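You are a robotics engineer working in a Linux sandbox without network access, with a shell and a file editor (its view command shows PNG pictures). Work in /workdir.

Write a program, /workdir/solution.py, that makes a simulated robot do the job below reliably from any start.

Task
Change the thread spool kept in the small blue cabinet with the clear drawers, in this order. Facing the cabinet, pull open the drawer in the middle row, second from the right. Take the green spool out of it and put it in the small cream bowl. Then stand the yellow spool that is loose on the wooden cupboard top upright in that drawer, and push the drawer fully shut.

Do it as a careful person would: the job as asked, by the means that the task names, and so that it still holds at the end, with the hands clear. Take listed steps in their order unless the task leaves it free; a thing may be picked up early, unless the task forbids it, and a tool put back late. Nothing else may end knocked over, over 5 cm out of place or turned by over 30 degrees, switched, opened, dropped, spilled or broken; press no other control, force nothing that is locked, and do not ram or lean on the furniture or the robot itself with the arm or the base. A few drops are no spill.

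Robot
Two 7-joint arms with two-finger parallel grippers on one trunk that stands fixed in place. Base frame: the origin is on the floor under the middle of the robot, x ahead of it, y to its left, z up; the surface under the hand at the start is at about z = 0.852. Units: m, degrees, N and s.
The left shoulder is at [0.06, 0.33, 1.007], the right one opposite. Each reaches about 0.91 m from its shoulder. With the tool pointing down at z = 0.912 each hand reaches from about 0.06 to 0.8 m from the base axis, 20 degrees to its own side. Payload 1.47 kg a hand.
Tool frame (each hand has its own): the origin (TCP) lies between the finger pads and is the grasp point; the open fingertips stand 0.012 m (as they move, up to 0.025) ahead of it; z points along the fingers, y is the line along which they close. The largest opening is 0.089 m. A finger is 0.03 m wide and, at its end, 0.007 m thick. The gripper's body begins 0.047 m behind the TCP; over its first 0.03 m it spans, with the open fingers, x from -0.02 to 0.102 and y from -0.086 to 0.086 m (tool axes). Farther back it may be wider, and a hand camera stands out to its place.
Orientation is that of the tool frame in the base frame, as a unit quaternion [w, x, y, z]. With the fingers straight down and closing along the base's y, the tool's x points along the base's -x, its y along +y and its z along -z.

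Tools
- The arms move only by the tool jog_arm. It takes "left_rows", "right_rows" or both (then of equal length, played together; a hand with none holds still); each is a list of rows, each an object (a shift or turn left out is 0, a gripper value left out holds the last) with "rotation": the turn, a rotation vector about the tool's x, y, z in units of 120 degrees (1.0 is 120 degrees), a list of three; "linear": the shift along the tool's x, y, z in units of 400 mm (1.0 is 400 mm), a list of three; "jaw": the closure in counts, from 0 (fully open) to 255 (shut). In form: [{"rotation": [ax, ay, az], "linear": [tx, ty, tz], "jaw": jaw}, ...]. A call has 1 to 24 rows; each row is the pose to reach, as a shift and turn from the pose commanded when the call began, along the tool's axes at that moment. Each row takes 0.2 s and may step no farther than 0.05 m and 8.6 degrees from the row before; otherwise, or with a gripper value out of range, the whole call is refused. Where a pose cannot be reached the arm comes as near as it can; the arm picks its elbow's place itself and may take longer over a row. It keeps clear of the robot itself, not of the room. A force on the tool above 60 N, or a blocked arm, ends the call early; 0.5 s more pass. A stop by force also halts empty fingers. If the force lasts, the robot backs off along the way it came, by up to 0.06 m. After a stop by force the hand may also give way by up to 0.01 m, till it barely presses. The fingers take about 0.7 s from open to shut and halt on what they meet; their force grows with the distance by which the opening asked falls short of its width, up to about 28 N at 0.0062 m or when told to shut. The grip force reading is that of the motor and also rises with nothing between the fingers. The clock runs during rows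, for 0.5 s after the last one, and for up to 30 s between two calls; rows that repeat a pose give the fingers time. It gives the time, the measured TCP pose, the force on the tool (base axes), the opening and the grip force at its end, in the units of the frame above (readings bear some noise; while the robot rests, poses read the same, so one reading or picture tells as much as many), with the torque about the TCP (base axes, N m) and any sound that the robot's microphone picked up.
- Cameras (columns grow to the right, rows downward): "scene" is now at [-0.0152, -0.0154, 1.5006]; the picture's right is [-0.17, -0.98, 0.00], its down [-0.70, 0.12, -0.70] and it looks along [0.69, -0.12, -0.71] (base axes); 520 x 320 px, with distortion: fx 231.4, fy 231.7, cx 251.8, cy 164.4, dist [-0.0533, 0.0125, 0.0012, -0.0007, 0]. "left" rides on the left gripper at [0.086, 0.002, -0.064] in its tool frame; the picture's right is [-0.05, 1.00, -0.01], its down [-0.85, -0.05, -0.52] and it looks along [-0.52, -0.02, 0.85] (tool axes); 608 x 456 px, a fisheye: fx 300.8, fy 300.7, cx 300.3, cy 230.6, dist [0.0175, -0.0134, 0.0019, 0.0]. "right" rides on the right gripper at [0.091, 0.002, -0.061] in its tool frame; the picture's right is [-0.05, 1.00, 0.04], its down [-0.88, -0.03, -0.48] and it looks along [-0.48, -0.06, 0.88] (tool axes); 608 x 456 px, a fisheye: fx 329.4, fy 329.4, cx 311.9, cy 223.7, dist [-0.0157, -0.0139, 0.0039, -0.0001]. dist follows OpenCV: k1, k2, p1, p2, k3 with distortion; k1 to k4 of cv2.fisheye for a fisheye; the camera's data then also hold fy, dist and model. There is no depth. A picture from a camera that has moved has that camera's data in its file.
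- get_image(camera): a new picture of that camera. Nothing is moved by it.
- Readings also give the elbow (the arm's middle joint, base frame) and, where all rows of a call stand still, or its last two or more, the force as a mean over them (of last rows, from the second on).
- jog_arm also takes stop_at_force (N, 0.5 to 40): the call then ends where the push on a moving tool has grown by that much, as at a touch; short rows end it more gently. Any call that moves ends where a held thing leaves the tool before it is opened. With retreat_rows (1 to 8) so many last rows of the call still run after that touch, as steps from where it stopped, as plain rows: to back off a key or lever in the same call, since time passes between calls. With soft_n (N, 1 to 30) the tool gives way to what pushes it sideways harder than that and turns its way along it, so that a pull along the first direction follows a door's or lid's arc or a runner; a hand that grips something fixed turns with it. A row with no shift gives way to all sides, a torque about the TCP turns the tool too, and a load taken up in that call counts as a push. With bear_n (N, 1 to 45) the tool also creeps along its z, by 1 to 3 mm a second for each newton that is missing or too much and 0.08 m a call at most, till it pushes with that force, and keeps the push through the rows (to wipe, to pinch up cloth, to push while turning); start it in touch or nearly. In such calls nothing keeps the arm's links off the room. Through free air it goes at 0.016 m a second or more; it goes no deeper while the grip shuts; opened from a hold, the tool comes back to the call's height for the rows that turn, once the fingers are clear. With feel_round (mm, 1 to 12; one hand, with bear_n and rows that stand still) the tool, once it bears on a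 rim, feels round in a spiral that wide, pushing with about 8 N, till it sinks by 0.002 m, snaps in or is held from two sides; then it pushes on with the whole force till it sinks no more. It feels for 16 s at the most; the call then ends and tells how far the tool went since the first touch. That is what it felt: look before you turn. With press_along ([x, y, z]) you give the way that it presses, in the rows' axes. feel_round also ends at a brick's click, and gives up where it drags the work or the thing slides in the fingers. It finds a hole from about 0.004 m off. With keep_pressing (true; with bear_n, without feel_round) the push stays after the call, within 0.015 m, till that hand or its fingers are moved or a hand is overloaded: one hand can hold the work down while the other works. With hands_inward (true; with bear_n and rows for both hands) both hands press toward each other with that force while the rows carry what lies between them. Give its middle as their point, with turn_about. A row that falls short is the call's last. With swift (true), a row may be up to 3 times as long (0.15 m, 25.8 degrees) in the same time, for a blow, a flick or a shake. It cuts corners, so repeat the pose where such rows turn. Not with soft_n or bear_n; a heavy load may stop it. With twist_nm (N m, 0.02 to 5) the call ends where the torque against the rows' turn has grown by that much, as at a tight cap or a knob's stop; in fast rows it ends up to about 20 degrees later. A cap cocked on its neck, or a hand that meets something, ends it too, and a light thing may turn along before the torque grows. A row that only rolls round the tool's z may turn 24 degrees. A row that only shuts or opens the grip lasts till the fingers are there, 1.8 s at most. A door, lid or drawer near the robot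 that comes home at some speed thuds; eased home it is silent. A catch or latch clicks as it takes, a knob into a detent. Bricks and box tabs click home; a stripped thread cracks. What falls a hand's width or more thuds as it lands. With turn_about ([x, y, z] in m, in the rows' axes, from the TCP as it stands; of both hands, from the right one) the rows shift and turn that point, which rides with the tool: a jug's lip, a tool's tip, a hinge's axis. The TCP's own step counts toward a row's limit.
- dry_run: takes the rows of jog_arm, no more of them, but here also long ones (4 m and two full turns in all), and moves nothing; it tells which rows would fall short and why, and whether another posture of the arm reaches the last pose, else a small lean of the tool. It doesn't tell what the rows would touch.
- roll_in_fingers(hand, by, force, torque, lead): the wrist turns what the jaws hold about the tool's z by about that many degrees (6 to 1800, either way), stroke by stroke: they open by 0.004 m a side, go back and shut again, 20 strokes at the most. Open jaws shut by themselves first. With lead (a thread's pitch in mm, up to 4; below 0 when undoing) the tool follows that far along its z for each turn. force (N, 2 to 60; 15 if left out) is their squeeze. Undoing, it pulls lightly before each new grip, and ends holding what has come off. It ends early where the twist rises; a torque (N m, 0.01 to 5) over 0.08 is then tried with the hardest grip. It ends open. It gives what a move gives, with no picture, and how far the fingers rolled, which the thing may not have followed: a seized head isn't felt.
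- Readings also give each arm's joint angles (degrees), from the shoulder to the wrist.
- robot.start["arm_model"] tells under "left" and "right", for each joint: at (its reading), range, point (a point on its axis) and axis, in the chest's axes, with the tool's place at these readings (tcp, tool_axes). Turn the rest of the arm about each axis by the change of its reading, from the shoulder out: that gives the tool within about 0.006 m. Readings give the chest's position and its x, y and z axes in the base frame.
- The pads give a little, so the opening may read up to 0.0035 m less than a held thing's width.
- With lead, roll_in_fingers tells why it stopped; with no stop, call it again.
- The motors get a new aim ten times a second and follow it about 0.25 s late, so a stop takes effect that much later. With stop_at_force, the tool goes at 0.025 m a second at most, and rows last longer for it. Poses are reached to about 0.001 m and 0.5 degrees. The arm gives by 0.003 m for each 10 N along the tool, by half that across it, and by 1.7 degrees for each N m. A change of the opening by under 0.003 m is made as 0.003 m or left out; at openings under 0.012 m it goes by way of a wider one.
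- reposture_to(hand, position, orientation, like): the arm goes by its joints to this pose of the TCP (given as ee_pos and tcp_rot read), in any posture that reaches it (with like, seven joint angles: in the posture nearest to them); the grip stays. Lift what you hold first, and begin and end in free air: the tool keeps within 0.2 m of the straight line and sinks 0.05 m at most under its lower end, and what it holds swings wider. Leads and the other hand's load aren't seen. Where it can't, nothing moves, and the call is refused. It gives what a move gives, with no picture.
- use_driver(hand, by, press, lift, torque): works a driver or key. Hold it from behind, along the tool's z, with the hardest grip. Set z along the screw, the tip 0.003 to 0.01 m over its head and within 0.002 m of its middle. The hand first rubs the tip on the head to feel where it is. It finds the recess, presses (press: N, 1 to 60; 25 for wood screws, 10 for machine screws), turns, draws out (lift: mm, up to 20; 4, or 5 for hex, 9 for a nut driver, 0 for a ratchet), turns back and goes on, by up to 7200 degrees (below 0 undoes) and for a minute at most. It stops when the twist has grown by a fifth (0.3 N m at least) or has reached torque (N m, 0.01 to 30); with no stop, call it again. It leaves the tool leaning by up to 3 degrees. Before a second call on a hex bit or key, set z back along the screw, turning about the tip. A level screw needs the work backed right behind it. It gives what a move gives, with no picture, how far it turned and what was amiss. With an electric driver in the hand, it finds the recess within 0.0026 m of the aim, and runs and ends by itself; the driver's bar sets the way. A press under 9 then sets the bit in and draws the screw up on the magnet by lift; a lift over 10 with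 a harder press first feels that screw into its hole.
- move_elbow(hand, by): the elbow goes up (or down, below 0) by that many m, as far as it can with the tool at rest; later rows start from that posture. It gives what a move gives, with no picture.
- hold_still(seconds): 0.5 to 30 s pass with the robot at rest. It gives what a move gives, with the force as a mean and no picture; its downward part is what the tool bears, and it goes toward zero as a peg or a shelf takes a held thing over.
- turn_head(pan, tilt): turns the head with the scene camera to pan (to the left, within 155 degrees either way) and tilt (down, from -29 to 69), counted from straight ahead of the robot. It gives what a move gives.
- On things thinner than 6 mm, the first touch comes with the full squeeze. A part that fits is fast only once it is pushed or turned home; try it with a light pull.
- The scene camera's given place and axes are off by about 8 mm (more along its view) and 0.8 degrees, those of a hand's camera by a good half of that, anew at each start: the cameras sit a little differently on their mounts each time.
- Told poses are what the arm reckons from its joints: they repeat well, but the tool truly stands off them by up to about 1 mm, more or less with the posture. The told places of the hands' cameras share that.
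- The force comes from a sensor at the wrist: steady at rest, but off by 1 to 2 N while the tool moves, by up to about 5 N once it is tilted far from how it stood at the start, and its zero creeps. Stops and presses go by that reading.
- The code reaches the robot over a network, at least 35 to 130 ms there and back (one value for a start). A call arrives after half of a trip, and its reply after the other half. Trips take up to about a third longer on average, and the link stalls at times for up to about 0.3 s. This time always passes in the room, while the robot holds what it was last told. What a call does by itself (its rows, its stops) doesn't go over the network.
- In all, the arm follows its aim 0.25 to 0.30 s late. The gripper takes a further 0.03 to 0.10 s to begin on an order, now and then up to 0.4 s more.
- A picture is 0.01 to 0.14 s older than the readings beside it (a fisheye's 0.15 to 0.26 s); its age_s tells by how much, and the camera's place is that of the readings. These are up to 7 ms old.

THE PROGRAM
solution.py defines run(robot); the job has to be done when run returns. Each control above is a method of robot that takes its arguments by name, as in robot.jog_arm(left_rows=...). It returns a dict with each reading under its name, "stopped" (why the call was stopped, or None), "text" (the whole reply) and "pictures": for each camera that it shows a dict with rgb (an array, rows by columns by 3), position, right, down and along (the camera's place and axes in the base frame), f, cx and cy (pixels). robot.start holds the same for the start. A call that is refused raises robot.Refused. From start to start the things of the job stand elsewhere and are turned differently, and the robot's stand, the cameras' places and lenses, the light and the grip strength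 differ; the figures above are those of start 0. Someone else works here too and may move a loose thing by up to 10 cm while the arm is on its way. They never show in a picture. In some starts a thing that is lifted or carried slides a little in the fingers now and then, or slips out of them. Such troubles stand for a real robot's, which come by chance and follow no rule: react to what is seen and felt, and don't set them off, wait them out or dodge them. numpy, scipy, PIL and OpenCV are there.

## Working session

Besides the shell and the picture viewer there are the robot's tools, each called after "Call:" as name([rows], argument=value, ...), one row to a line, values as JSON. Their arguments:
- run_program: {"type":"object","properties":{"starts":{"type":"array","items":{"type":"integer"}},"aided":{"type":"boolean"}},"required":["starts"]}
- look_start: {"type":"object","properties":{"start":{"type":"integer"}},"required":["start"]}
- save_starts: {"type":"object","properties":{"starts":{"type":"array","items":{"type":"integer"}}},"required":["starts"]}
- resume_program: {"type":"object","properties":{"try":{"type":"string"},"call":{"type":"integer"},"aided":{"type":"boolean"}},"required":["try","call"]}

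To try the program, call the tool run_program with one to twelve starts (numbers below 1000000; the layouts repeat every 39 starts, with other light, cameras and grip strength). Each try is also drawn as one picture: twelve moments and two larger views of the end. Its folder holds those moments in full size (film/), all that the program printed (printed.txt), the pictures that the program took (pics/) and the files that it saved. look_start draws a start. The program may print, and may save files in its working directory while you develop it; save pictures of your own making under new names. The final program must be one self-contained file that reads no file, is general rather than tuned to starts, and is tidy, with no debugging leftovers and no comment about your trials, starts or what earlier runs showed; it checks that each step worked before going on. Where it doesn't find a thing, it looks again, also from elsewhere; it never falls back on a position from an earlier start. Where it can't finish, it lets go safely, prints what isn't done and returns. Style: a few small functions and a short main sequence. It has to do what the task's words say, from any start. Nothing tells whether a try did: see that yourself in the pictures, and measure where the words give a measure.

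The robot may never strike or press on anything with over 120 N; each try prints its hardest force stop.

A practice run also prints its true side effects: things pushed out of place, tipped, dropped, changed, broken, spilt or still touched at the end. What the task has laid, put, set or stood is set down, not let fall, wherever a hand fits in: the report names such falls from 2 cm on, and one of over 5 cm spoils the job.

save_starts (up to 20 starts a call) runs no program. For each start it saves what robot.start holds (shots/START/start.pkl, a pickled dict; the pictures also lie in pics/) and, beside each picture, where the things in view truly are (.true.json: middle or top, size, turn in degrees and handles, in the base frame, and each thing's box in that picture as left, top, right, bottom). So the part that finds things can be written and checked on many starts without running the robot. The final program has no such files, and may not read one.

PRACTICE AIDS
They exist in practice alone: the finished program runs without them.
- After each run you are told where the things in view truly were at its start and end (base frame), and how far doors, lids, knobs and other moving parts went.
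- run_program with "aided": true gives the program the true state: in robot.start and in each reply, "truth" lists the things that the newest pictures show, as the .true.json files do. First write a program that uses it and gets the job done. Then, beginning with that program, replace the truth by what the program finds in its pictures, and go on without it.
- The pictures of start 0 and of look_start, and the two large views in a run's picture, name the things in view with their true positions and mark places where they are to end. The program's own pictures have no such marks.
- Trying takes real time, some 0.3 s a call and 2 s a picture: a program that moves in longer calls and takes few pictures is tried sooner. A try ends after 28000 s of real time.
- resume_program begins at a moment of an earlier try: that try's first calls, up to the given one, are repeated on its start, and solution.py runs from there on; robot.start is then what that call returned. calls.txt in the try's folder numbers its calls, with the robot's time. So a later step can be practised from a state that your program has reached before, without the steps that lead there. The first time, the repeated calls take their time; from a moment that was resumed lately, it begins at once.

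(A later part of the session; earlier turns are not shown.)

```bash
cd /workdir && cat mk.sh && wc -l dev/p*.py dev/hook.py && cat dev/p1.py dev/p2.py
```

```text
cd /workdir; cat dev/p1.py dev/p2.py dev/p3.py dev/p4.py dev/p5.py "$@" dev/hook.py > solution.py; python3 -c "import solution"
  319 dev/p1.py
  129 dev/p2.py
  214 dev/p3.py
  261 dev/p4.py
  210 dev/p5.py
   32 dev/plan.py
   58 dev/hook.py
 1223 total
"""Change the thread spool in the small blue cabinet.

Everything is planned in the work frame. Its origin is on the cupboard top under the middle of
the wanted drawer's shut front; x points out of the cabinet, y to the right as one faces it.
"""
import itertools
from contextlib import contextmanager
from dataclasses import dataclass, field, replace

import cv2
import numpy as np
from numpy.linalg import inv, norm
from scipy.ndimage import map_coordinates
from scipy.spatial.distance import cdist
from scipy.spatial.transform import Rotation

# The cabinet's proportions, in m at scale 1. Its place and scale are measured.
COLUMN, ROW = 0.1079, 0.0714
LEFT_END, RIGHT_END, BACK, ROOF = -0.277, 0.169, -0.175, 0.221
TRAVEL, INNER_LENGTH, INNER_HALF, WALL = 0.132, 0.153, 0.0463, 0.004
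FLOOR, RIM = 0.0837, 0.139
TAB_HEIGHT, TAB_HALF, TAB_DEPTH = 0.1153, 0.0315, 0.018

CABINET = (BACK, LEFT_END, 0), (0, RIGHT_END, ROOF)
TOP = (BACK, -0.3, -0.001), (0.275, 0.645, 0)  # the cupboard's top
BACK_WALL, LEFT_WALL = -0.208, -0.468
SPOOL_SIZE, BOWL_SIZE = (0.015, 0.046), (0.063, 0.048)  # usual radius and height; both are measured
THREAD_SHARE, THREAD_INSET = 0.86, 0.007  # the thread's share of the radius; its gap to either end
BOWL_FLOOR = 0.22  # the bowl's inner floor as a share of its height

FULL_OPENING = 0.0889
REST = np.array([0.0, -45, 0, 110, 0, 95, -160])  # joint angles: drawn in, high, looking ahead
LEAST_GAP, AMPLE_GAP = 0.002, 0.012
SAFE_HEIGHT = 0.2  # of the tool between places: a held spool clears the open drawer
LOOKOUTS = (0.06, 0, 0.1), (0.15, 0.25, 0), (0.15, -0.18, 0), (-0.08, 0.3, 0), (0.12, 0.5, 0)
AJAR = 0.025  # the drawer is pushed in this far while it is in the way
UP = np.array([0.0, 0.0, 1.0])


class Setback(Exception):
    """An attempt at a step did not work."""


@dataclass
class Cylinder:
    pose: np.ndarray  # of its middle, with z along its axis
    radius: float
    height: float

    @property
    def place(self):
        return self.pose[:3, 3]

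    @property
    def axis(self):
        return self.pose[:3, 2]

    @property
    def upright(self):
        return abs(self.axis[2]) > 0.9

    def span(self, tool):
        """Its width between the fingers of a tool in this pose."""
        return self.height if abs(self.axis @ tool[:3, 1]) > 0.7 else 2 * self.radius

    @property
    def core(self):
        """The middles of balls that fill it, in its own axes."""
        return grid([0], [0], np.linspace(-1, 1, 3) * (self.height / 2 - 0.65 * self.radius))


@dataclass
class World:
    frame: np.ndarray = field(default_factory=lambda: np.eye(4))  # work frame in the base frame
    scale: float = 1.0
    drawn: float = 0.0  # how far the drawer stands out
    jostled: bool = False  # whether the drawer may have been shifted since it was slid
    things: dict = field(default_factory=dict)  # cylinders named "bowl", "green" and "yellow"
    others: list = field(default_factory=list)  # cylinders round all else to keep clear of
    misses: list = field(default_factory=list)  # tool poses at which something went wrong


@dataclass
class Way:
    arm: "Arm"
    opening: float
    poses: np.ndarray  # of the tool, joined by straight lines: high up, close by, at the work
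    joints: np.ndarray  # at the first pose
    gap: float  # to the nearest thing on the way
    mark: float  # the higher the better; -inf if blocked or out of reach


# ---------------------------------------------------------------- geometry

def unit(v):
    return v / (norm(v, axis=-1, keepdims=True) + 1e-12)


def stack(*columns):
    return np.stack(np.broadcast_arrays(*columns), -1).astype(float)


def grid(*axes):
    return stack(*np.meshgrid(*axes, indexing="ij")).reshape(-1, len(axes))


def pose(place=(0, 0, 0), angles=(0, 0, 0)):
    """4 x 4 transforms from places and from turns about z, y and x in degrees."""
    place, angles = np.broadcast_arrays(place, angles)
    result = np.tile(np.eye(4), place.shape[:-1] + (1, 1))
    result[..., :3, :3] = Rotation.from_euler("ZYX", np.radians(angles)).as_matrix()
    result[..., :3, 3] = place
    return result


def moved(transform, points):
    return points @ transform[..., :3, :3].swapaxes(-1, -2) + transform[..., None, :3, 3]


def straddle(edges, width, count):
    """Pairs of points on either side of edges that are given as (from, to, across)."""
    return np.concatenate([np.linspace(a, b, count)[:, None] + np.outer([-width, width], across)
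                           for a, b, across in edges]).reshape(-1, 3)


def climb(score, seeds, spread, keep=1, rounds=10):
    """Maximises a score of many guesses at once from the best seeds; gives (guess, score)."""
    rng, seeds, found = np.random.default_rng(0), np.atleast_2d(seeds), []
    marks = np.concatenate([score(part) for part in np.array_split(seeds, 1 + len(seeds) // 2000)])
    for guess in seeds[np.argsort(-marks)[:keep]]:
        shape = np.eye(len(guess))
        for _ in range(rounds):
            steps = rng.multivariate_normal(np.zeros(len(guess)), shape, 128)
            best = steps[np.argsort(-score(guess + steps * spread))[:16]]
            guess = guess + best.mean(0) * spread
            shape = 0.3 * shape + 0.7 * best.T @ best / len(best)
        found.append((guess, score(guess[None])[0]))
    return max(found, key=lambda each: each[1])


def fingertip(opening):
    """How far the fingertips stand ahead of the TCP; the fingers swing on links."""
    return np.sqrt(0.055 ** 2 - (opening / 2 - 0.009) ** 2) - 0.030


# ---------------------------------------------------------------- seeing

class View:
    """A picture that can be read at points of the work frame."""

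    def __init__(self, picture, world, arm=None):
        self.picture, self.world, self.arm = picture, world, arm
        self.told = np.eye(4)
        self.told[:3] = stack(*(picture[key] for key in ("right", "down", "along", "position")))
        self.rgb = cv2.GaussianBlur(np.float32(picture["rgb"]), (0, 0), 0.7)
        self.tints = cv2.split(-np.diff(np.log(self.rgb + 10)))  # red over green, green over blue
        self.hidden = np.zeros(self.rgb.shape[:2], np.uint8)
        if arm:
            self.tool, self.opening = world.frame @ arm.tool, arm.opening
            self.hide_fingers()

    @property
    def eye(self):
        """The camera's pose in the work frame, corrected for how it sits on its mount."""
        fix = self.tool @ self.arm.mount @ inv(self.tool) if self.arm else np.eye(4)
        return inv(self.world.frame) @ fix @ self.told

    def pixels(self, points):
        lens, k = self.picture, self.picture["dist"]
        x, y, z = np.moveaxis(moved(inv(self.eye), points), -1, 0)
        off = np.hypot(x, y) + 1e-9
        if lens["model"] == "fisheye":
            radius, terms = np.arctan2(off, z), [*k[::-1], 1]
        else:
            radius, terms = off / np.maximum(z, 1e-3), [k[4], k[1], k[0], 1]
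        gain = radius * np.polyval(terms, np.minimum(radius ** 2, 3)) / off
        return lens["f"] * x * gain + lens["cx"], lens["fy"] * y * gain + lens["cy"]

    def hide_fingers(self):
        """Marks the pixels that the camera's own fingers cover."""
        y, z = self.opening / 2 - 0.002, fingertip(self.opening)
        finger = np.vstack([grid([-0.017, 0.017], [y, y + 0.013], [z + 0.002]),
                            grid([-0.017, 0.017], [y, y + 0.02], [z - 0.04]),
                            grid([-0.017, 0.017], [y - 0.01, y + 0.05], [z - 0.08])])
        for side in (1, -1):
            corners = moved(inv(self.world.frame) @ self.tool, finger * [1, side, 1])
            hull = cv2.convexHull(np.int32(stack(*self.pixels(corners))))
            cv2.fillConvexPoly(self.hidden, hull, 1)

    def reader(self, image, blur=0.0):
        """A function from points to the image's values there, NaN where they are not seen."""
        image = np.float32(image)
        image = np.where(self.hidden, np.nan, cv2.GaussianBlur(image, (0, 0), blur) if blur else image)
        return lambda points: map_coordinates(image, self.pixels(points)[::-1], order=1, cval=np.nan)

    def colour(self, name, blur=0.0):
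        """A reader for how strongly a colour shows."""
        warm, light = self.tints[0] - self.arm.cast[0], self.tints[1] - self.arm.cast[1]
        strength = {"yellow": np.clip(np.minimum(light - 0.45, 2 - 5 * abs(warm - 0.2)) / 0.45, 0, 1),
                    "green": np.tanh(np.maximum(np.minimum(-warm, light), 0) / 0.07) * (self.rgb[..., 1] > 20),
                    "wood": np.minimum(warm + light - 0.28, 0.55 - warm),
                    "pale": np.clip((0.33 - abs(warm + light)) / 0.1, -1, 1),
                    "cream": np.log(self.rgb[..., 2] + 10) - abs(warm + light - 0.1)}[name]
        return self.reader(strength, blur)

    def crossings(self, points, low, high):
        """Where sight lines through points enter and leave a box at scale 1; NaN if they miss it."""
        eye = self.eye[:3, 3]
        shares = (np.array([[low], [high]]) * self.world.scale - eye) / (points - eye)
        enter, leave = shares.min(0).max(1), shares.max(0).min(1)
        return eye + np.where(enter < leave, [enter, leave], np.nan)[..., None] * (points - eye)

    def meets(self, points, box):
        return np.isfinite(self.crossings(points, *box)[0, :, 0])


def contrast(values, soft=1.0):
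    """The mean step down from the first to the second of each pair of values."""
    return np.nan_to_num(np.arcsinh((values[..., ::2] - values[..., 1::2]) / soft)).mean(-1)


def finger_outline(opening, width):
    y, z = opening / 2, fingertip(opening)
    one = straddle([((0.015, y + 0.007, z - 0.002), (0.015, y + 0.007, z - 0.012), (0, -1, 0)),
                    ((0.0145, y + 0.003, z), (0.0145, y + 0.006, z), (-0.7, 0, -0.7)),
                    ((-0.011, y, z - 0.001), (0.011, y, z - 0.001), (0, 1, -0.5)),
                    ((-0.014, y, z - 0.004), (-0.014, y, z - 0.03), (0, 1, 0))], width, 8)
    return np.vstack([one, one * [1, -1, 1]])


def calibrate(arm, views):
    """Finds how a hand's camera is shifted on its mount from where it sees the black fingers."""
    for view in views:
        view.hidden[:] = 0
    for width, spread in ((0.005, 0.007), (0.002, 0.003), (0.0006, 0.001)):
        parts = [(view.reader(view.rgb.max(2), 800 * width), inv(view.world.frame) @ view.tool,
                  finger_outline(view.opening, width)) for view in views]

        def score(shifts):
            return sum(contrast(read(moved(tool, outline - shifts[:, None])), 10)
                       for read, tool, outline in parts)

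        arm.mount = pose(climb(score, np.zeros(3), spread)[0]) @ arm.mount
    for view in views:
        view.hide_fingers()


def drawer_outlines(width):
    """Pairs (blue frame, clear front) round the drawers, less the two an open drawer blurs."""
    y, low, high = 0.0492, 0.0785, 0.1385
    one = straddle([((0, -0.04, low), (0, 0.04, low), UP),
                    ((0, -0.04, high), (0, 0.04, high), -UP),
                    ((0, -y, 0.09), (0, -y, 0.13), (0, 1, 0)),
                    ((0, y, 0.09), (0, y, 0.13), (0, -1, 0))], width, 4)
    return np.vstack([one + (-WALL, column * COLUMN, row * ROW)
                      for column in (-2, -1, 0, 1) for row in (-1, 0, 1) if column or row == 1])


def cabinet_sketch():
    """A few pairs (blue, not blue) that tell the cabinet from afar."""
    pairs = []
    for y in np.arange(-2, 2) * COLUMN:
        pairs += [(-0.03, y, ROOF), (0, y, 0.175), (BACK + 0.03, y, ROOF), (BACK, y, ROOF + 0.04),
                  (0, y, 0.005), (0.04, y, 0)]
        for z in 0.039 + np.arange(3) * ROW:
            pairs += [(0, y - COLUMN / 2, z - ROW / 2), (0, y, z), (0, y + COLUMN / 2, z), (0, y, z)]
    for y, out in ((LEFT_END, -0.04), (RIGHT_END, 0.04)):
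        for x, z in ((-0.13, ROOF), (-0.05, ROOF), (0, 0.146), (0, 0.075)):
            pairs += [(x, y - out / (2 if x else 8), z), (x if x else 0.02, y + out, z + 0.02)]
    return np.array(pairs)


def placed(guesses, points):
    """The cabinet's points for guesses of (x, y, z, turn, scale)."""
    frames = pose(guesses[:, :3], stack(guesses[:, 3], 0, 0))
    return moved(frames, points * guesses[:, 4, None, None])


def spot_cabinet(world, views):
    """Sets the work frame roughly, by a search of all the space before the robot."""
    world.frame = np.eye(4)
    masks = [sum(view.tints) < np.median(sum(view.tints)) - 0.38 for view in views]
    space = grid(np.arange(0.2, 1.3, 0.025), np.arange(-1, 1, 0.025), np.arange(0.8, 1.15, 0.025))
    votes = sum(np.nan_to_num(view.reader(mask, 10)(space)) ** 0.5 for view, mask in zip(views, masks))
    rng, weight = np.random.default_rng(0), np.float64(votes) ** 8 + 1e-12
    middles = space[rng.choice(len(space), 40000, p=weight / weight.sum())]
    facing = np.degrees(np.arctan2(middles[:, 1], middles[:, 0])) + 180
    guess = stack(*middles.T, facing + rng.uniform(-35, 35, 40000), rng.uniform(0.82, 1.1, 40000))
    guess[:, :3] = placed(guess, np.array([[0.05, 0.054, -0.18]]))[:, 0]
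    for blur, spread, keep in ((4, 0.015, 12), (1.5, 0.006, 1)):
        readers = [view.reader(mask, blur * (2 if view.arm else 1)) for view, mask in zip(views, masks)]

        def score(guesses, sketch=cabinet_sketch()):
            points = placed(guesses, sketch)
            return sum(contrast(read(points), 0.2) for read in readers)

        guess, fit = climb(score, guess, spread * np.array([1, 1, 1, 300, 2]), keep)
    world.frame, world.scale = pose(guess[:3], (guess[3], 0, 0)), guess[4]
    return fit


def fit_cabinet(world, views):
    """Refines the work frame, the scale and one hand camera's tilt; tells how well they fit."""
    tools = [inv(world.frame) @ view.tool for view in views]
    guess = np.array([0, 0, 0, 0, world.scale, 0, 0, 0])
    for width, blur, tilt in ((0.004, 2.0, 0.0), (0.002, 0.8, 0.2), (0.0012, 0.0, 0.1)):
        readers, outlines = [view.reader(-view.rgb[..., 0], blur) for view in views], drawer_outlines(width)

        def score(guesses):
            points, untilt = placed(guesses, outlines), inv(pose(angles=guesses[:, 5:]))
            return np.mean([contrast(read(moved(tool @ untilt @ inv(tool), points)), 15)
                            for read, tool in zip(readers, tools)], 0) - 0.01 * (guesses[:, 5:] ** 2).sum(1)

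        guess, fit = climb(score, guess, [width] * 3 + [150 * width, 2 * width] + [tilt] * 3, rounds=16)
    world.frame, world.scale = world.frame @ pose(guess[:3], (guess[3], 0, 0)), guess[4]
    arm, fronts = views[0].arm, drawer_outlines(0.012)[1::2] * world.scale
    arm.mount = pose(angles=guess[5:]) @ arm.mount
    arm.cast = np.nanmedian([[view.reader(tint)(fronts) for tint in view.tints] for view in views], (0, 2))
    return fit


def see_drawer(world, views):
    """How far the drawer stands out, from how much of the blue frame and of the wood it pales."""
    bars = np.outer([-1, 1], COLUMN / 2 + np.array([-0.002, 0, 0.002])).ravel()
    points = world.scale * np.vstack([grid([-WALL], bars, np.arange(0.004, RIM, 0.002)),
                                      grid([-WALL], np.arange(-0.15, 0.15, 0.003), [0.005, 0.072, 0.075]),
                                      grid(np.arange(0.01, 0.15, 0.004), np.arange(-0.15, 0.15, 0.03), [0])])
    guesses, marks = np.arange(0, TRAVEL * world.scale, 0.001), 0
    for view in views:
        passes = view.crossings(points, (-1, -INNER_HALF - WALL, FLOOR - WALL), (1, INNER_HALF + WALL, RIM))
        marks += (guesses[:, None] > passes[..., 0].min(0)) @ np.nan_to_num(view.colour("pale")(points))
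    return guesses[marks.argmax()]


def free_top(world, margin, step=0.01):
    """Points on the cupboard top at least this far from the cabinet and from the edges."""
    (back, left, _), (front, right, _) = np.array(TOP) * world.scale + [[margin], [-margin]]
    points = grid(np.arange(back, front, step), np.arange(left, right, step), [0])
    return points[(points[:, 0] > margin) | (points[:, 1] > RIGHT_END * world.scale + margin)]


def in_drawer(world, place):
    return place[2] > (FLOOR - WALL) * world.scale


def over_bowl(world, points, share=0.8):
    bowl = world.things["bowl"]
    return norm((points - bowl.place)[..., :2], axis=-1) < share * bowl.radius


def see_bowl(world, views):
    """The bowl, from its pale rim; None if it isn't seen."""
    turns = np.linspace(0, 2 * np.pi, 40, endpoint=False)
    circle = np.repeat(stack(np.cos(turns), np.sin(turns), 0), 2, 0)
    guess = stack(*free_top(world, 0.04).T[:2], *np.array(BOWL_SIZE) * world.scale)
    for width, blur, keep in ((0.01, 2, 3), (0.004, 1, 1), (0.002, 0, 1)):
        readers = [view.colour("cream", blur) for view in views]

        def marks(guesses):
            x, y, radius, height = guesses.T
            points = stack(x, y, height)[:, None] + circle * (radius[:, None] + np.tile([-width, width], 40))[..., None]
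            odd = 8 * ((guesses[:, 2:] / BOWL_SIZE / world.scale - 1) ** 2).sum(1)
            return np.array([contrast(read(points), 0.13) for read in readers]) - odd

        guess, _ = climb(lambda guesses: marks(guesses).mean(0), guess, width / 2, keep)
    world.q = marks(guess[None]).max()
    x, y, radius, height = guess
    return Cylinder(pose((x, y, height / 2)), radius, height) if marks(guess[None]).max() > 1.1 else None


def thread_outline(poses, radius, height, eye, width):
    """Pairs (thread, not thread) round what an eye sees of the thread on each of these spools."""
    middle, axis = poses[:, :3, 3], poses[:, :3, 2]
    sight, width = unit(eye - middle), np.maximum(width, 0.006 * norm(eye - middle, axis=1))
    steep = (axis * sight).sum(1)
    axis = axis * np.where(steep < 0, -1, 1)[:, None]
    side = unit(np.cross(axis, sight))
    turns, half = np.radians(np.linspace(-50, 50, 5)), height / 2 - THREAD_INSET
    reach = width / np.sqrt(1.05 - steep ** 2)
    points = [stack(0, sign * (THREAD_SHARE * radius + out * width), level * half)
              for sign in (-1, 1) for level in np.linspace(-0.8, 0.2, 5) for out in (-1, 1)]
    points += [stack(wide * radius * np.cos(turn), wide * radius * np.sin(turn), end * (half + out * reach))
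               for end, wide in ((1, 1), (-1, THREAD_SHARE)) for turn in turns for out in (-1, 1)]
    return middle[:, None] + np.stack(points, 1) @ np.stack([np.cross(side, axis), side, axis], 1)


def fit_spool(views, colour, seeds):
    """The best spool from seeds of (x, y, lowest z, turn, tilt, radius, height), and its mark."""
    def spools(guesses):
        x, y, low, turn, tilt, radius, height = guesses.T
        z = low + radius * abs(np.sin(np.radians(tilt))) + height / 2 * abs(np.cos(np.radians(tilt)))
        return pose(stack(x, y, z), stack(turn, tilt, 0)), radius, height

    guess, usual, freedom = seeds, seeds[0, 5:], np.array([0.7, 0.7, 0, 3000, 0, 0.2, 0.6])
    for width, blur, keep in ((0.006, 1.5, 2), (0.003, 0.5, 1), (0.0013, 0, 1)):
        readers = [(view.colour(colour, blur), view.eye[:3, 3]) for view in views]

        def marks(guesses):
            odd = ((guesses[:, 5:] / usual - 1) ** 2).sum(1)
            return np.array([contrast(read(thread_outline(*spools(guesses), eye, width)))
                             for read, eye in readers]) - 4 * odd

        guess, _ = climb(lambda guesses: marks(guesses).mean(0), guess, width * freedom, keep)
    return Cylinder(*(part[0] for part in spools(guess[None]))), marks(guess[None]).max()


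def see_spool(world, views, colour):
    """The spool, standing or lying on the top, in the bowl or in the drawer; None if it isn't seen."""
    top, fits, size = free_top(world, 0, 0.008), [], np.array(SPOOL_SIZE) * world.scale
    top[over_bowl(world, top), 2] = BOWL_FLOOR * world.things["bowl"].height
    drawer = grid(np.arange(-0.005, world.drawn, 0.005), np.arange(-0.035, 0.036, 0.005), [FLOOR * world.scale])
    for spots in (top, drawer):
        votes = sum(np.nan_to_num(view.colour(colour, 3)(spots + 0.017 * UP)) for view in views)
        spots = spots[np.argsort(-votes)[:150]]
        fits += [fit_spool(views, colour, stack(*spots.T, *angles, *size))
                 for angles in ((0, 0), (0, 90), (60, 90), (120, 90))]
    inside = in_drawer(world, world.things[colour].place) if colour in world.things else colour == "green"
    spool, mark = max(fits, key=lambda fit: fit[1] + 0.05 * fit[0].upright + 0.12 * (in_drawer(world, fit[0].place) == inside))
    world.q = np.array([f[1] for f in fits])
    return spool if mark > 0.3 else None


def see_others(world, views):
    """Whatever else stands on the top, as cylinders at the places that hide the wood in all views."""
    readers = [view.colour("wood") for view in views]

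    def filled(points):
        return ~np.any([read(points) > 0 for read in readers], 0)

    points, levels = free_top(world, 0.01, 0.005) + 0.045 * UP, np.arange(0.06, 0.24, 0.005)
    points, screen, found = points[~over_bowl(world, points, 1.2) & filled(points)], CABINET, []
    watched = np.array([np.isfinite(read(points)) & view.meets(points, TOP) for view, read in zip(views, readers)])
    while True:
        watched &= [~view.meets(points, screen) for view in views]
        left = points[watched.any(0)]
        near = cdist(left, left) < 0.04
        if near.sum(1).max(initial=0) < 50:
            return found
        x, y, _ = left[near[near.sum(1).argmax()]].mean(0)
        height = levels[np.cumsum(filled(stack(x, y, levels)) - 0.4).argmax()]
        found.append(Cylinder(pose((x, y, height / 2)), 0.033 * world.scale + 0.04 * height, height))
        screen = np.array([(x - 0.04, y - 0.04, 0), (x + 0.04, y + 0.04, height + 0.005)]) / world.scale


def see(world, views, name):
    if views:
        return see_bowl(world, views) if name == "bowl" else see_spool(world, views, name)
    return None
```

```bash
cd /workdir && cat dev/p3.py dev/p4.py
```

```text
# ---------------------------------------------------------------- planning

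def solids(world):
    """The room as boxes (low corner, high corner) and rings (x, y, inner, outer, height)."""
    front, side = world.drawn / world.scale, INNER_HALF + WALL
    rear = front - INNER_LENGTH - WALL
    boxes = [((-9, -9, -9), (9, 9, 0)),
             ((-9, -9, 0), (BACK_WALL, 9, 9)),
             ((-9, -9, 0), (9, LEFT_WALL, 9)),
             ((BACK, LEFT_END, 0), (0, -side, ROOF)),
             ((BACK, side, 0), (0, RIGHT_END, ROOF)),
             ((BACK, -side, 0), (0, side, FLOOR)),
             ((BACK, -side, RIM), (0, side, ROOF)),
             ((rear, -side, FLOOR - WALL), (front, side, FLOOR)),
             ((rear, -side, FLOOR), (front, -INNER_HALF, RIM)),
             ((rear, INNER_HALF, FLOOR), (front, side, RIM)),
             ((BACK, -side, FLOOR), (rear, side, RIM)),
             ((front - WALL, -side, FLOOR), (front, side, RIM))]
    for x, left, right, row in ((front, -TAB_HALF, TAB_HALF, 0),
                                (0, LEFT_END, TAB_HALF - COLUMN, 0), (0, COLUMN - TAB_HALF, RIGHT_END, 0),
                                (0, LEFT_END, RIGHT_END, -1), (0, LEFT_END, RIGHT_END, 1)):
        z = TAB_HEIGHT + row * ROW
        boxes.append(((x, left, z - 0.002), (x + TAB_DEPTH, min(right, COLUMN + TAB_HALF), z + 0.002)))
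    rings = [(*other.place[:2], 0, other.radius, other.height) for other in world.others]
    for name, thing in world.things.items():
        if name == "bowl":
            rings += [(*thing.place[:2], inner * thing.radius, thing.radius + 0.003, level * thing.height)
                      for inner, level in ((0, BOWL_FLOOR), (0.5, 0.4), (0.68, 0.65), (0.84, 1.1))]
        else:
            rings.append((*thing.place[:2], 0, 0.025, thing.place[2] + 0.025))
    return np.array(boxes) * world.scale, rings


def clearance(world, transforms, balls):
    """The least gap between the room and balls (x, y, z, radius) carried by each transform."""
    x, y, z = np.float32(np.moveaxis(moved(transforms, balls[..., :3]), -1, 0)).copy()
    boxes, rings = solids(world)
    least = np.full(x.shape, np.float32(9))

    def beyond(values, low, high):
        return (values - np.clip(values, float(low), float(high))) ** 2

    for low, high in boxes:
        least = np.minimum(least, sum(map(beyond, (x, y, z), low, high)))
    for cx, cy, inner, outer, height in rings:
        least = np.minimum(least, beyond(np.hypot(x - float(cx), y - float(cy)), inner, outer) + beyond(z, 0, height))
    return (np.sqrt(least) - balls[..., 3]).min(-1)


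def balls_of(*groups):
    return np.vstack([stack(*np.atleast_2d(points).T, radius) for points, radius in groups])


class Arm:
    """One arm: its readings in the work frame, its shape, its kinematics and its plain moves."""

    def __init__(self, robot, name, state, world):
        self.robot, self.name, self.state, self.world = robot, name, state, world
        self.model = {key: np.array(value) for key, value in robot.start["arm_model"][name].items()}
        self.mount = np.eye(4)  # correction of the camera's told pose, in tool axes
        self.told_eye = inv(self.tool) @ View(robot.start["pictures"][name], world).eye
        self.cast = np.zeros(2)  # the tints that its camera gives to grey
        self.load = None  # the spool in the hand, in tool axes

    @property
    def tool(self):
        result = pose(self.state[self.name + "_ee_pos"])
        result[:3, :3] = Rotation.from_quat(np.roll(self.state[self.name + "_tcp_rot"], -1)).as_matrix()
        return inv(self.world.frame) @ result

    @property
    def joints(self):
        return np.array(self.state[self.name + "_joint angles"])

    @property
    def opening(self):
        return self.state[self.name + "_opening"]

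    def hand(self, opening, load=None):
        """Fingers, gripper, camera and a held spool as balls in tool axes."""
        link = np.vstack([np.linspace((0.004, 0.008, -0.045), (0.004, 0.042, -0.068), 5), (0, 0.038, -0.078)])
        finger = balls_of((grid([-0.012, 0.012], [0.0035], np.linspace(-0.036, -0.003, 8)), 0.0035),
                          (grid([-0.006, 0, 0.006], [0.0035], [-0.003]), 0.0035),
                          (grid([-0.005, 0.005], [0.0075], np.linspace(-0.04, -0.013, 5)), 0.005),
                          (grid([-0.005, 0.005], [0.008], [-0.05, -0.06]), 0.009),
                          (link, 0.007), (link * (-1, 1, 1), 0.007)) + (0, opening / 2, fingertip(opening), 0)
        camera = (self.mount @ self.told_eye @ (0, 0, -0.0125, 1))[:3]
        body = [(grid([-0.011, 0.011], np.linspace(-0.04, 0.04, 7), [-0.056, -0.07]), 0.011),
                (grid([0], [-0.018, 0.018], [-0.1, -0.125]), 0.032),
                (grid([0], [0], [-0.15, -0.18]), 0.042),
                (grid([-0.049], [-0.01, 0.01], np.linspace(-0.111, -0.082, 4)), 0.008),
                (np.linspace(camera, (0.033, 0, -0.115), 7), 0.007), (camera, 0.021)]
        if load:
            body.append((moved(load.pose, load.core), load.radius))
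        return np.vstack([finger, finger * (1, -1, 1, 1), balls_of(*body)])

    def forward(self, joints):
        """Tool poses, and a point on and the direction of each joint's axis, for rows of angles."""
        model, points, axes = self.model, [], []
        link = np.tile(inv(self.world.frame) @ pose(self.state["chest position"]), (len(joints), 1, 1))
        for point, axis, angles in zip(model["point"], unit(model["axis"]), (joints - model["at"]).T):
            points.append(moved(link, point[None])[:, 0])
            axes.append(link[:, :3, :3] @ axis)
            link[:, :3, :3] @= Rotation.from_rotvec(np.outer(np.radians(angles), axis)).as_matrix()
            link[:, :3, 3] = points[-1] - link[:, :3, :3] @ point
        tool = pose(model["tcp"])
        tool[:3, :3] = model["tool_axes"].T
        return link @ tool, np.stack(points, 1), np.stack(axes, 1)

    def solve(self, goals, joints=None):
        """Joint angles for tool poses, with the elbow up, and whether each pose is reached."""
        low, high = (self.model["range"] + (7, -7)).T
        low[3] = 28
        if joints is None:
            wrists = (self.world.frame @ goals @ (0, 0, -0.2, 1))[:, :3] - self.model["point"][0]
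            joints = np.tile([0.0, 0, 0, 100, 0, 80, 0], (len(goals), 1))
            joints[:, 0] = np.degrees(np.arctan2(wrists[:, 1], wrists[:, 0])) * self.model["axis"][0, 2]
            tools, _, axes = self.forward(joints)
            now, wanted = tools[:, :3, 1], goals[:, :3, 1]
            joints[:, 6] = np.degrees(np.arctan2((np.cross(now, wanted) * axes[:, 6]).sum(1),
                                                 (now * wanted).sum(1)))
        joints, busy = np.clip(joints, low, high), np.arange(len(goals))
        for _ in range(30):
            tools, points, axes = self.forward(joints[busy])
            turn = Rotation.from_matrix(goals[busy, :3, :3] @ tools[:, :3, :3].swapaxes(1, 2))
            error = np.hstack([goals[busy, :3, 3] - tools[:, :3, 3], 0.2 * turn.as_rotvec()])
            slopes = np.concatenate([np.cross(axes, tools[:, None, :3, 3] - points), 0.2 * axes], 2)
            ease = np.where((joints[busy] > low) & (joints[busy] < high), (1, 1, 0.1, 1, 1, 1, 1), 0.002)
            eased = slopes * ease[..., None]
            step = eased @ np.linalg.solve(slopes.swapaxes(1, 2) @ eased + 1e-5 * np.eye(6), error[..., None])
            step = np.degrees(step[..., 0])
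            joints[busy] = np.clip(joints[busy] + step / np.maximum(1, abs(step).max(1)[:, None] / 15), low, high)
            busy = busy[norm(error, axis=1) > 3e-4]
            if not len(busy):
                break
        return joints, ~np.isin(np.arange(len(goals)), busy)

    def limbs(self, joints):
        """The arm from the elbow to the gripper as balls, for rows of angles."""
        tools, points, axes = self.forward(joints)
        elbow, wrist, along = points[:, 3], points[:, 4], tools[:, :3, 2]
        forearm = axes[:, 4] * ((elbow - wrist) * axes[:, 4]).sum(1)[:, None]
        outward = -axes[:, 5] * self.model["axis"][0, 2]
        parts = [(elbow + side * axes[:, 3], 0.065) for side in (-0.06, 0.06)]
        parts += [(wrist + share * forearm, 0.06) for share in (0, 0.6, 0.8, 1)]
        parts += [(wrist + share * forearm + out * outward, 0.05) for share, out in ((0, 0.085), (0.2, 0.07), (0.4, 0.04))]
        parts += [(points[:, 6] + ahead * along, 0.05) for ahead in (-0.115, -0.06, 0)]
        return np.stack([stack(*middle.T, radius) for middle, radius in parts], 1)

    def move(self, control, **arguments):
        """Calls a control; tells whether it ran to its end, and notices a lost spool."""
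        try:
            self.state.update(getattr(self.robot, control)(**arguments))
        except self.robot.Refused as refusal:
            raise Setback(refusal) from refusal
        if self.load and self.state["stopped"]:
            self.state.update(self.robot.hold_still(seconds=0.5), stopped=self.state["stopped"])
        if self.load and self.opening < self.load.radius:
            self.load = None
        return not self.state["stopped"]

    def grip(self, opening):
        self.move("jog_arm", **{self.name + "_rows": [{"jaw": round(255 * (1 - opening / FULL_OPENING))}]})

    def glide(self, goal, step=0.02, **limits):
        """Moves the tool in a straight line; tells whether it got there without a stop."""
        change, load = inv(self.tool) @ goal, self.load
        shift, turn = change[:3, 3], np.degrees(Rotation.from_matrix(change[:3, :3]).as_rotvec())
        count = min(24, 1 + int(max(norm(shift) / step, norm(turn) / 6)))
        rows = [{"linear": (share * shift / 0.4).tolist(), "rotation": (share * turn / 120).tolist()}
                for share in np.arange(1, count + 1) / count]
        through = self.move("jog_arm", **{self.name + "_rows": rows}, **limits)
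        return through if limits or self.load is load else self.glide(goal, step)

    def touch(self, goal, slack, force):
        """Moves to a pose and on by a slack, slowly near it; tells whether it met something just there."""
        close = (goal - self.tool)[:3, 3] @ slack < slack @ slack
        return ((close or self.glide(pose(-slack) @ goal, stop_at_force=force + 3))
                and not self.glide(pose(slack) @ goal, 0.0015, stop_at_force=force))

    def swing(self, joints, stride=1.0):
        """Moves by the joints, in stages short enough for the robot to accept."""
        count = 1 + int((abs(joints - self.joints) / (45, 60, 60, 70, 60, 60, 120)).max() / stride)
        stages = np.linspace(self.joints, joints, count + 1)[1:]
        for stage, tool in zip(stages, self.world.frame @ self.forward(stages)[0]):
            turn = np.roll(Rotation.from_matrix(tool[:3, :3]).as_quat(), 1)
            try:
                self.move("reposture_to", hand=self.name, position=tool[:3, 3].tolist(),
                          orientation=turn.tolist(), like=stage.tolist())
            except Setback:
                if stride < 0.2:
                    raise
                return self.swing(joints, stride / 2)
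            if self.state["stopped"]:
                raise Setback(self.state["stopped"])

    def travel(self, joints):
        """Goes to a posture by the lowest of a few arched ways that keeps clear of the room."""
        ways, gaps = [], []
        for first, last in sorted(itertools.product((0, 5, 12, 25), repeat=2), key=sum):
            lifted = [end - lift * np.eye(7)[1] for end, lift in ((self.joints, first), (joints, last)) if lift]
            ways.append([*lifted, joints])
            passed = np.vstack([np.linspace(a, b, 40) for a, b in zip([self.joints, *lifted], ways[-1])])
            gaps.append(min(clearance(self.world, self.forward(passed)[0], self.hand(self.opening, self.load)).min(),
                            clearance(self.world, np.eye(4), self.limbs(passed)).min(), 0.02))
        for stage in ways[np.argmax(np.array(gaps) > max(gaps) - 0.004)]:
            self.swing(stage)

    def look(self):
        self.move("hold_still", seconds=0.5)
        self.state.update(self.robot.get_image(camera=self.name))
        return View(self.state["pictures"][self.name], self.world, self)


def stages(paths):
    """The poses all along each of these paths, from the end back to the start."""
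    keys = paths.swapaxes(0, 1)[::-1]
    return [keys[0], *(stage for a, b in zip(keys, keys[1:]) for stage in np.linspace(a, b, 6)[1:])]


def rate(world, arm, paths, opening, merits=0.0, room=AMPLE_GAP):
    """Ways for paths of tool poses, marked by their gaps to the room and by the arm's posture."""
    gaps, hand = np.full(len(paths), np.minimum(room, AMPLE_GAP)), arm.hand(opening)
    for stage in stages(paths):
        free = gaps > LEAST_GAP
        gaps[free] = np.minimum(gaps[free], clearance(world, stage[free], hand))
    resting = np.vstack([arm.partner.limbs(REST[None])[0],
                         [*arm.partner.forward(REST[None])[0][0, :3] @ (0.02, 0, -0.06, 1), 0.1]])
    joints = np.zeros((paths.shape[1], len(paths), 7))
    for index, stage in enumerate(paths.swapaxes(0, 1)):
        free = gaps > LEAST_GAP
        if free.any():
            joints[index, free], reached = arm.solve(stage[free], joints[index - 1, free] if index else None)
            limbs = arm.limbs(joints[index, free])
            apart = norm(limbs[:, :, None, :3] - resting[:, :3], axis=-1) - limbs[:, :, None, 3] - resting[:, 3]
            room = np.minimum(clearance(world, np.eye(4), limbs) - 0.005, apart.min((1, 2)) - 0.04)
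            gaps[free] = np.where(reached, np.minimum(gaps[free], room), 0)
    strain = (np.maximum(0, 50 - joints[..., 3]) + np.maximum(0, 25 - joints[..., 5])
              + np.maximum(0, abs(joints[..., 6]) - 160) + abs(joints[..., 2])).mean(0) / 100
    effort = abs(joints[0] - arm.joints) @ (1, 1, 1, 1, 1, 1, 3) / 2000
    tried = sum((abs(paths - miss).max((2, 3)) < 0.03).any(1) for miss in world.misses)
    marks = np.where(gaps > LEAST_GAP, np.log(np.maximum(gaps, LEAST_GAP)) + merits - strain - effort - tried, -np.inf)
    return [Way(arm, opening, *each) for each in zip(paths, joints[0], gaps, marks)]


def best(ways):
    return max((way for way in ways if way.mark > -np.inf), key=lambda way: way.mark, default=None)


def approach(ends, lifts):
    """Paths that come down from a safe height and go the last stretch to their ends against lifts."""
    near = pose(0.06 * lifts) @ ends
    high = pose(stack(0.03, 0, np.maximum(0.04, SAFE_HEIGHT - near[:, 2, 3]))) @ near
    return np.stack([high, near, ends], 1)


def dragging(starts, *shifts):
    """Paths that come in along the fingers to these poses, make some shifts, and go out again."""
    lifts, stops = -starts[:, :3, 2], pose(np.cumsum(shifts, 0)) @ starts[:, None]
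    return np.hstack([approach(starts, lifts), stops, approach(stops[:, -1], lifts)[:, 1::-1]])


def holds_of(spool, by_ends):
    """Tool poses on a spool's upper flange or its two ends, in its axes, and how safely each holds."""
    pitch, aside, depth = grid(np.arange(-90, 91, 10), [-0.008, 0, 0.008], [0.004, 0.009, 0.016, 0.024]).T
    if not spool.upright:  # it is seen less surely along its length
        depth = np.maximum(depth, 0.009 * np.cos(np.radians(pitch)))
    contacts = (pose(angles=stack(90 + pitch, 0, 90)) if by_ends
                else pose((0, 0, spool.height / 2 - 0.002), stack(0, pitch, 180)))
    merits = np.log(depth) - 40 * abs(aside) - (spool.upright or by_ends) * abs(pitch - 15) / 50
    return contacts @ pose(stack(aside, 0, depth - fingertip(spool.span(spool.pose @ contacts[0])))), merits


def reaches(world, arm, spool, holds, frames, merits=0.0):
    """For each hold, the best way to the spool where it rests in any of these frames."""
    hold, frame, straight_up = np.int32(grid(range(len(holds)), range(len(frames)), (0, 1)).T)
    ends = frames[frame] @ holds[hold]
    paths = approach(ends, np.where(straight_up[:, None], UP, -ends[:, :3, 2]))
    room = np.min([clearance(world, stage, balls_of((spool.core, spool.radius)))
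                   for stage in stages(paths @ inv(holds)[hold, None])[2:]], 0)
    ways = rate(world, arm, paths, spool.span(spool.pose @ holds[0]) + 2 * LEAST_GAP,
                np.full(len(frames), merits)[frame] + 0.4 * straight_up, room * (ends[:, 2, 2] < -0.1))
    return [best(some) for some in np.reshape(ways, (len(holds), -1))]


def ways_to_put(world, arm, spool, holds, spot):
    """For each hold, the best way to stand the spool on a spot; outside the drawer it may lie."""
    turn, tilt = grid(np.arange(0, 360, 15), [0] if in_drawer(world, spot) else [0, -90, 90]).T
    middles = spot + np.outer(np.where(tilt, spool.radius + 0.006, spool.height / 2), UP)
    merits = -abs(tilt) / (100 if over_bowl(world, spot) else 10)
    return reaches(world, arm, spool, holds, pose(middles, stack(turn, tilt, 0)), merits)


def way_to_take(world, arms, colour, spot):
    """The best way to a spool with a hold in which it can also be put on a spot."""
    spool, world, ways = world.things[colour], without(world, colour), []
    heading = np.degrees(np.arctan2(spool.axis[1], spool.axis[0]))
    angles = (np.arange(0, 360, 15), [0]) if spool.upright else (heading + [0, 180], [-90, 90])
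    for arm, by_ends in itertools.product(arms, {False, not spool.upright}):
        holds, merits = holds_of(spool, by_ends)
        takes = reaches(world, arm, spool, holds, pose(spool.place, grid(*angles, [0])))
        some = [index for index, take in enumerate(takes) if take]
        puts = ways_to_put(world, arm, spool, holds[some], spot) if some else []
        ways += [replace(takes[index], mark=takes[index].mark + put.mark + merits[index])
                 for index, put in zip(some, puts) if put]
    return best(ways)


def beside(spool, opening, pitch, depth, beyond, flip, turn=0, lean=0):
    """Tool poses with the fingertips' corner so many mm below a standing spool's top and beyond its axis."""
    return (pose(spool.place + spool.height / 2 * UP, stack(0, lean, 0)) @ pose(angles=stack(turn, 0, 0))
            @ pose(stack(beyond, 0, depth) / -1000, stack(0, pitch, 180))
            @ pose((0.015, 0, -fingertip(opening)), stack(flip, 0, 0)))


def way_to_draw(world, arms, colour):
    """The best way to pinch a spool that stands at the drawer's back or side, and draw it to the middle."""
    spool, world = world.things[colour], without(world, colour)
    if spool.place[0] < 0.3 * world.drawn:
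        drag = 0.035, 0, 0.001
        choices = grid(np.arange(25, 56, 2.5), range(8, 23, 2), [4, 6, 8, 10], [0, 180], range(-40, 41, 5), [0]).T
    else:
        drag = 0, -0.8 * spool.place[1], 0.001
        choices = grid(range(0, 41, 10), [12], [6, 8, 10], [0, 180], range(-105, 106, 15), [0, 8, 16]).T
    opening, merits = 2 * (spool.radius + LEAST_GAP), np.log(choices[2]) - choices[5] / 50
    paths = dragging(beside(spool, opening, *choices), drag)
    return best(way for arm in arms for way in rate(world, arm, paths, opening, merits))


def way_to_roll(world, arms, colour):
    """The best way to roll a standing spool out of a corner, between a finger and the drawer's side."""
    spool, world, ways = world.things[colour], without(world, colour), []
    side, needed = np.array([0, np.sign(spool.place[1]), 0]), 0.58 * world.drawn - spool.place[0]
    play = INNER_HALF * world.scale - abs(spool.place[1]) - spool.radius + 0.005
    astride = 2 * spool.radius + play + WALL + 0.006  # the other finger passes outside the drawer
    pitch, depth, beyond, flip = grid(range(0, 51, 5), range(8, 38, 4), range(4, 38, 3), [0, 180]).T
    covered = beyond * np.cos(np.radians(pitch)) - depth * np.sin(np.radians(pitch))  # of the finger's width
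    merits = np.log(depth ** 0.4 * (beyond if needed > 0 else np.maximum(26 - abs(covered), 1))) - 9 * (covered > 27)
    for opening, face, taper in ((astride, astride / 2, 0), (0.001, -0.011, 0.005)):  # by a pad, or a finger's back
        starts = pose(side * (face - spool.radius - 0.005)) @ beside(spool, opening, pitch, depth, beyond, flip)
        paths = dragging(starts, side * (play + taper), (np.clip(1.3 * needed, -0.04, 0.05), 0, 0), -side * 0.005)
        ways += [way for arm in arms for way in rate(world, arm, paths, opening, merits - 160 * taper)]
    return best(ways)


def way_to_nudge(world, arms, colour):
    """The best way to set the shut fingertips on a spool and drag it into the open."""
    spool, inside = world.things[colour], in_drawer(world, world.things[colour].place)
    drag = (((0.55 * world.drawn, 0, 0) if inside else free_spot(world)) - spool.place) * (0.8, 0.8, 0)
    drag *= min(1, 0.04 / norm(drag))
    length = np.array([0.005, 0, 0]) if spool.upright else 0.45 * spool.height * spool.axis
    turn, pitch, back, along = grid(np.arange(-90, 91, 45), np.arange(15, 56, 10),
                                    np.linspace(-0.006, spool.radius - 0.006, 12), [-1, 0, 1]).T
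    top = spool.place + UP * (0.004 + (spool.height / 2 if spool.upright else spool.radius))
    starts = (pose(top + np.outer(along, length) - np.outer(back, unit(drag)), stack(turn, pitch, 180))
              @ pose((-0.015, 0, -fingertip(0))))
    paths = dragging(starts, -0.004 * UP, drag, 0.004 * UP)
    merits = 300 * back - abs(along) - abs(turn) / 100 - abs(pitch - 35) / 50
    return best(way for arm in arms for way in rate(without(world, colour), arm, paths, 0.001, merits))


def opening_for(world, way, spool):
    """How wide the fingers can open round a spool without losing the room that a way has."""
    passed, span = np.vstack(stages(way.poses[None])), spool.span(way.poses[2])
    plays = [play for play in np.linspace(0.004, 0.01, 7)
             if clearance(world, passed, way.arm.hand(span + 2 * play)).min() > 0.7 * min(play, way.gap)]
    return span + 2 * max(plays, default=0.003)


def without(world, name):
    return replace(world, things={key: thing for key, thing in world.things.items() if key != name})


def free_spot(world):
    """A spot on the top with room all round, within easy reach."""
    points = free_top(world, 0.05)
    room = clearance(replace(world, drawn=TRAVEL * world.scale), pose(points), balls_of((0.09 * UP, 0)))
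    return points[np.argmax(room - 0.1 * norm(moved(world.frame, points)[:, :2] - (0.48, 0), axis=1))]


def spots_for(world, colour):
    """Where a spool belongs, and a spot where it can be taken anew with a better hold."""
    bowl = world.things["bowl"]
    homes = {"green": (*bowl.place[:2], BOWL_FLOOR * bowl.height),
             "yellow": (world.drawn - 0.4 * TRAVEL * world.scale, 0, FLOOR * world.scale)}
    return np.array(homes[colour]), free_spot(world)


# ---------------------------------------------------------------- looking round

def go(arm, joints):
    """Takes an arm to a posture, after the other one has made room."""
    if abs(arm.partner.joints - REST).max() > 15:
        arm.partner.travel(REST)
    arm.travel(joints)


def peer(world, arms, target, distance=0.2, lean=15):
    """A free view of a place from about this distance, with the tool leaning about that much."""
    turn, pitch, farther = grid(np.arange(-90, 91, 15), np.arange(-15, 46, 10), [0, 0.05, 0.1, 0.2]).T
    merits, ways = -(abs(turn) + 2 * abs(pitch - lean)) / 100 - 5 * farther, []
    sights = np.outer(distance + farther, unit(np.array([-0.4, 0, 1])))
    aims = pose(target, stack(turn, pitch, 180))
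    free = clearance(world, aims, stack(*np.linspace(-0.07 * unit(sights), -sights, 10).T, 0)) > 0.012
    for arm in arms:
        tools = aims @ pose(-arm.told_eye[:3, 3] - sights)
        room = np.minimum(clearance(world, tools, arm.hand(arm.opening, arm.load)) - 0.01, tools[:, 2, 3] - 0.13)
        ways += rate(world, arm, tools[:, None], arm.opening, merits + 2 * free, room)
    way = best(ways)
    if not way:
        return []
    go(way.arm, way.joints)
    return [way.arm.look()]


def measure_drawer(world, arms):
    views = peer(world, arms, (max(0.02, world.drawn), 0, TAB_HEIGHT * world.scale), 0.22)
    if not views:
        raise Setback("no camera gets to see the drawer")
    return see_drawer(world, views)


def note(world, views, name):
    """Looks for a thing in these views, and remembers where it is."""
    thing = see(world, views, name)
    if thing:
        world.things[name] = thing
    return thing


def locate(world, arms, name):
    """Finds a thing from close by, where it was last or else anywhere on the top."""
    aims = [(aim, 0.33) for aim in np.array(LOOKOUTS) * world.scale]
    if name in world.things:
        aims = [(world.things[name].place, distance) for distance in (0.2, 0.33)] + aims
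    for aim, distance in aims:
        thing = note(world, peer(world, arms, aim, distance), name)
        if thing and (distance > 0.2 or norm(thing.place - aim) > 0.04):
            thing = note(world, peer(world, arms, thing.place), name)
        if thing:
            return thing
    return None


def survey(robot, world, arms):
    """Calibrates the hand cameras, and finds the cabinet and what stands round it."""
    views = [View(robot.get_image(camera="scene")["pictures"]["scene"], world)]
    for arm in arms:
        views.append(arm.look())
        arm.swing(arm.joints * (0, 1, 0, 1, 0, 1, 1))  # ahead first, which keeps the elbow in
        arm.swing(REST)
        views.append(arm.look())
        calibrate(arm, views[-2:])
    for pan in (0, 40, -40):
        robot.turn_head(pan=pan, tilt=45)
        views.append(View(robot.get_image(camera="scene")["pictures"]["scene"], world))
        if spot_cabinet(world, views) > 2.5:
            break
    else:
        raise Setback("the cabinet is not to be seen")
    world.things, world.others = {}, [Cylinder(pose((0, 0.3, 0)), 0.6, 0.22)]  # all of the top, till it is known
    for arm, sides in zip(arms[::-1], ((0.62, 0.25), (-0.05,))):
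        for y in sides:
            views += peer(world, [arm], world.scale * np.array([0.05, y, 0]), 0.42, -5)
        views += peer(world, [arm], world.scale * TAB_HEIGHT * UP, 0.25)
        if fit_cabinet(world, [view for view in views if view.arm is arm]) < 0.3:
            raise Setback("the cabinet's drawers are not made out")
    views = [view for view in views if view.arm]
    if not (note(world, views, "bowl") or locate(world, arms, "bowl")):
        raise Setback("the bowl is not to be seen")
    world.others = see_others(world, views)
    note(world, views, "yellow")
    return True
```

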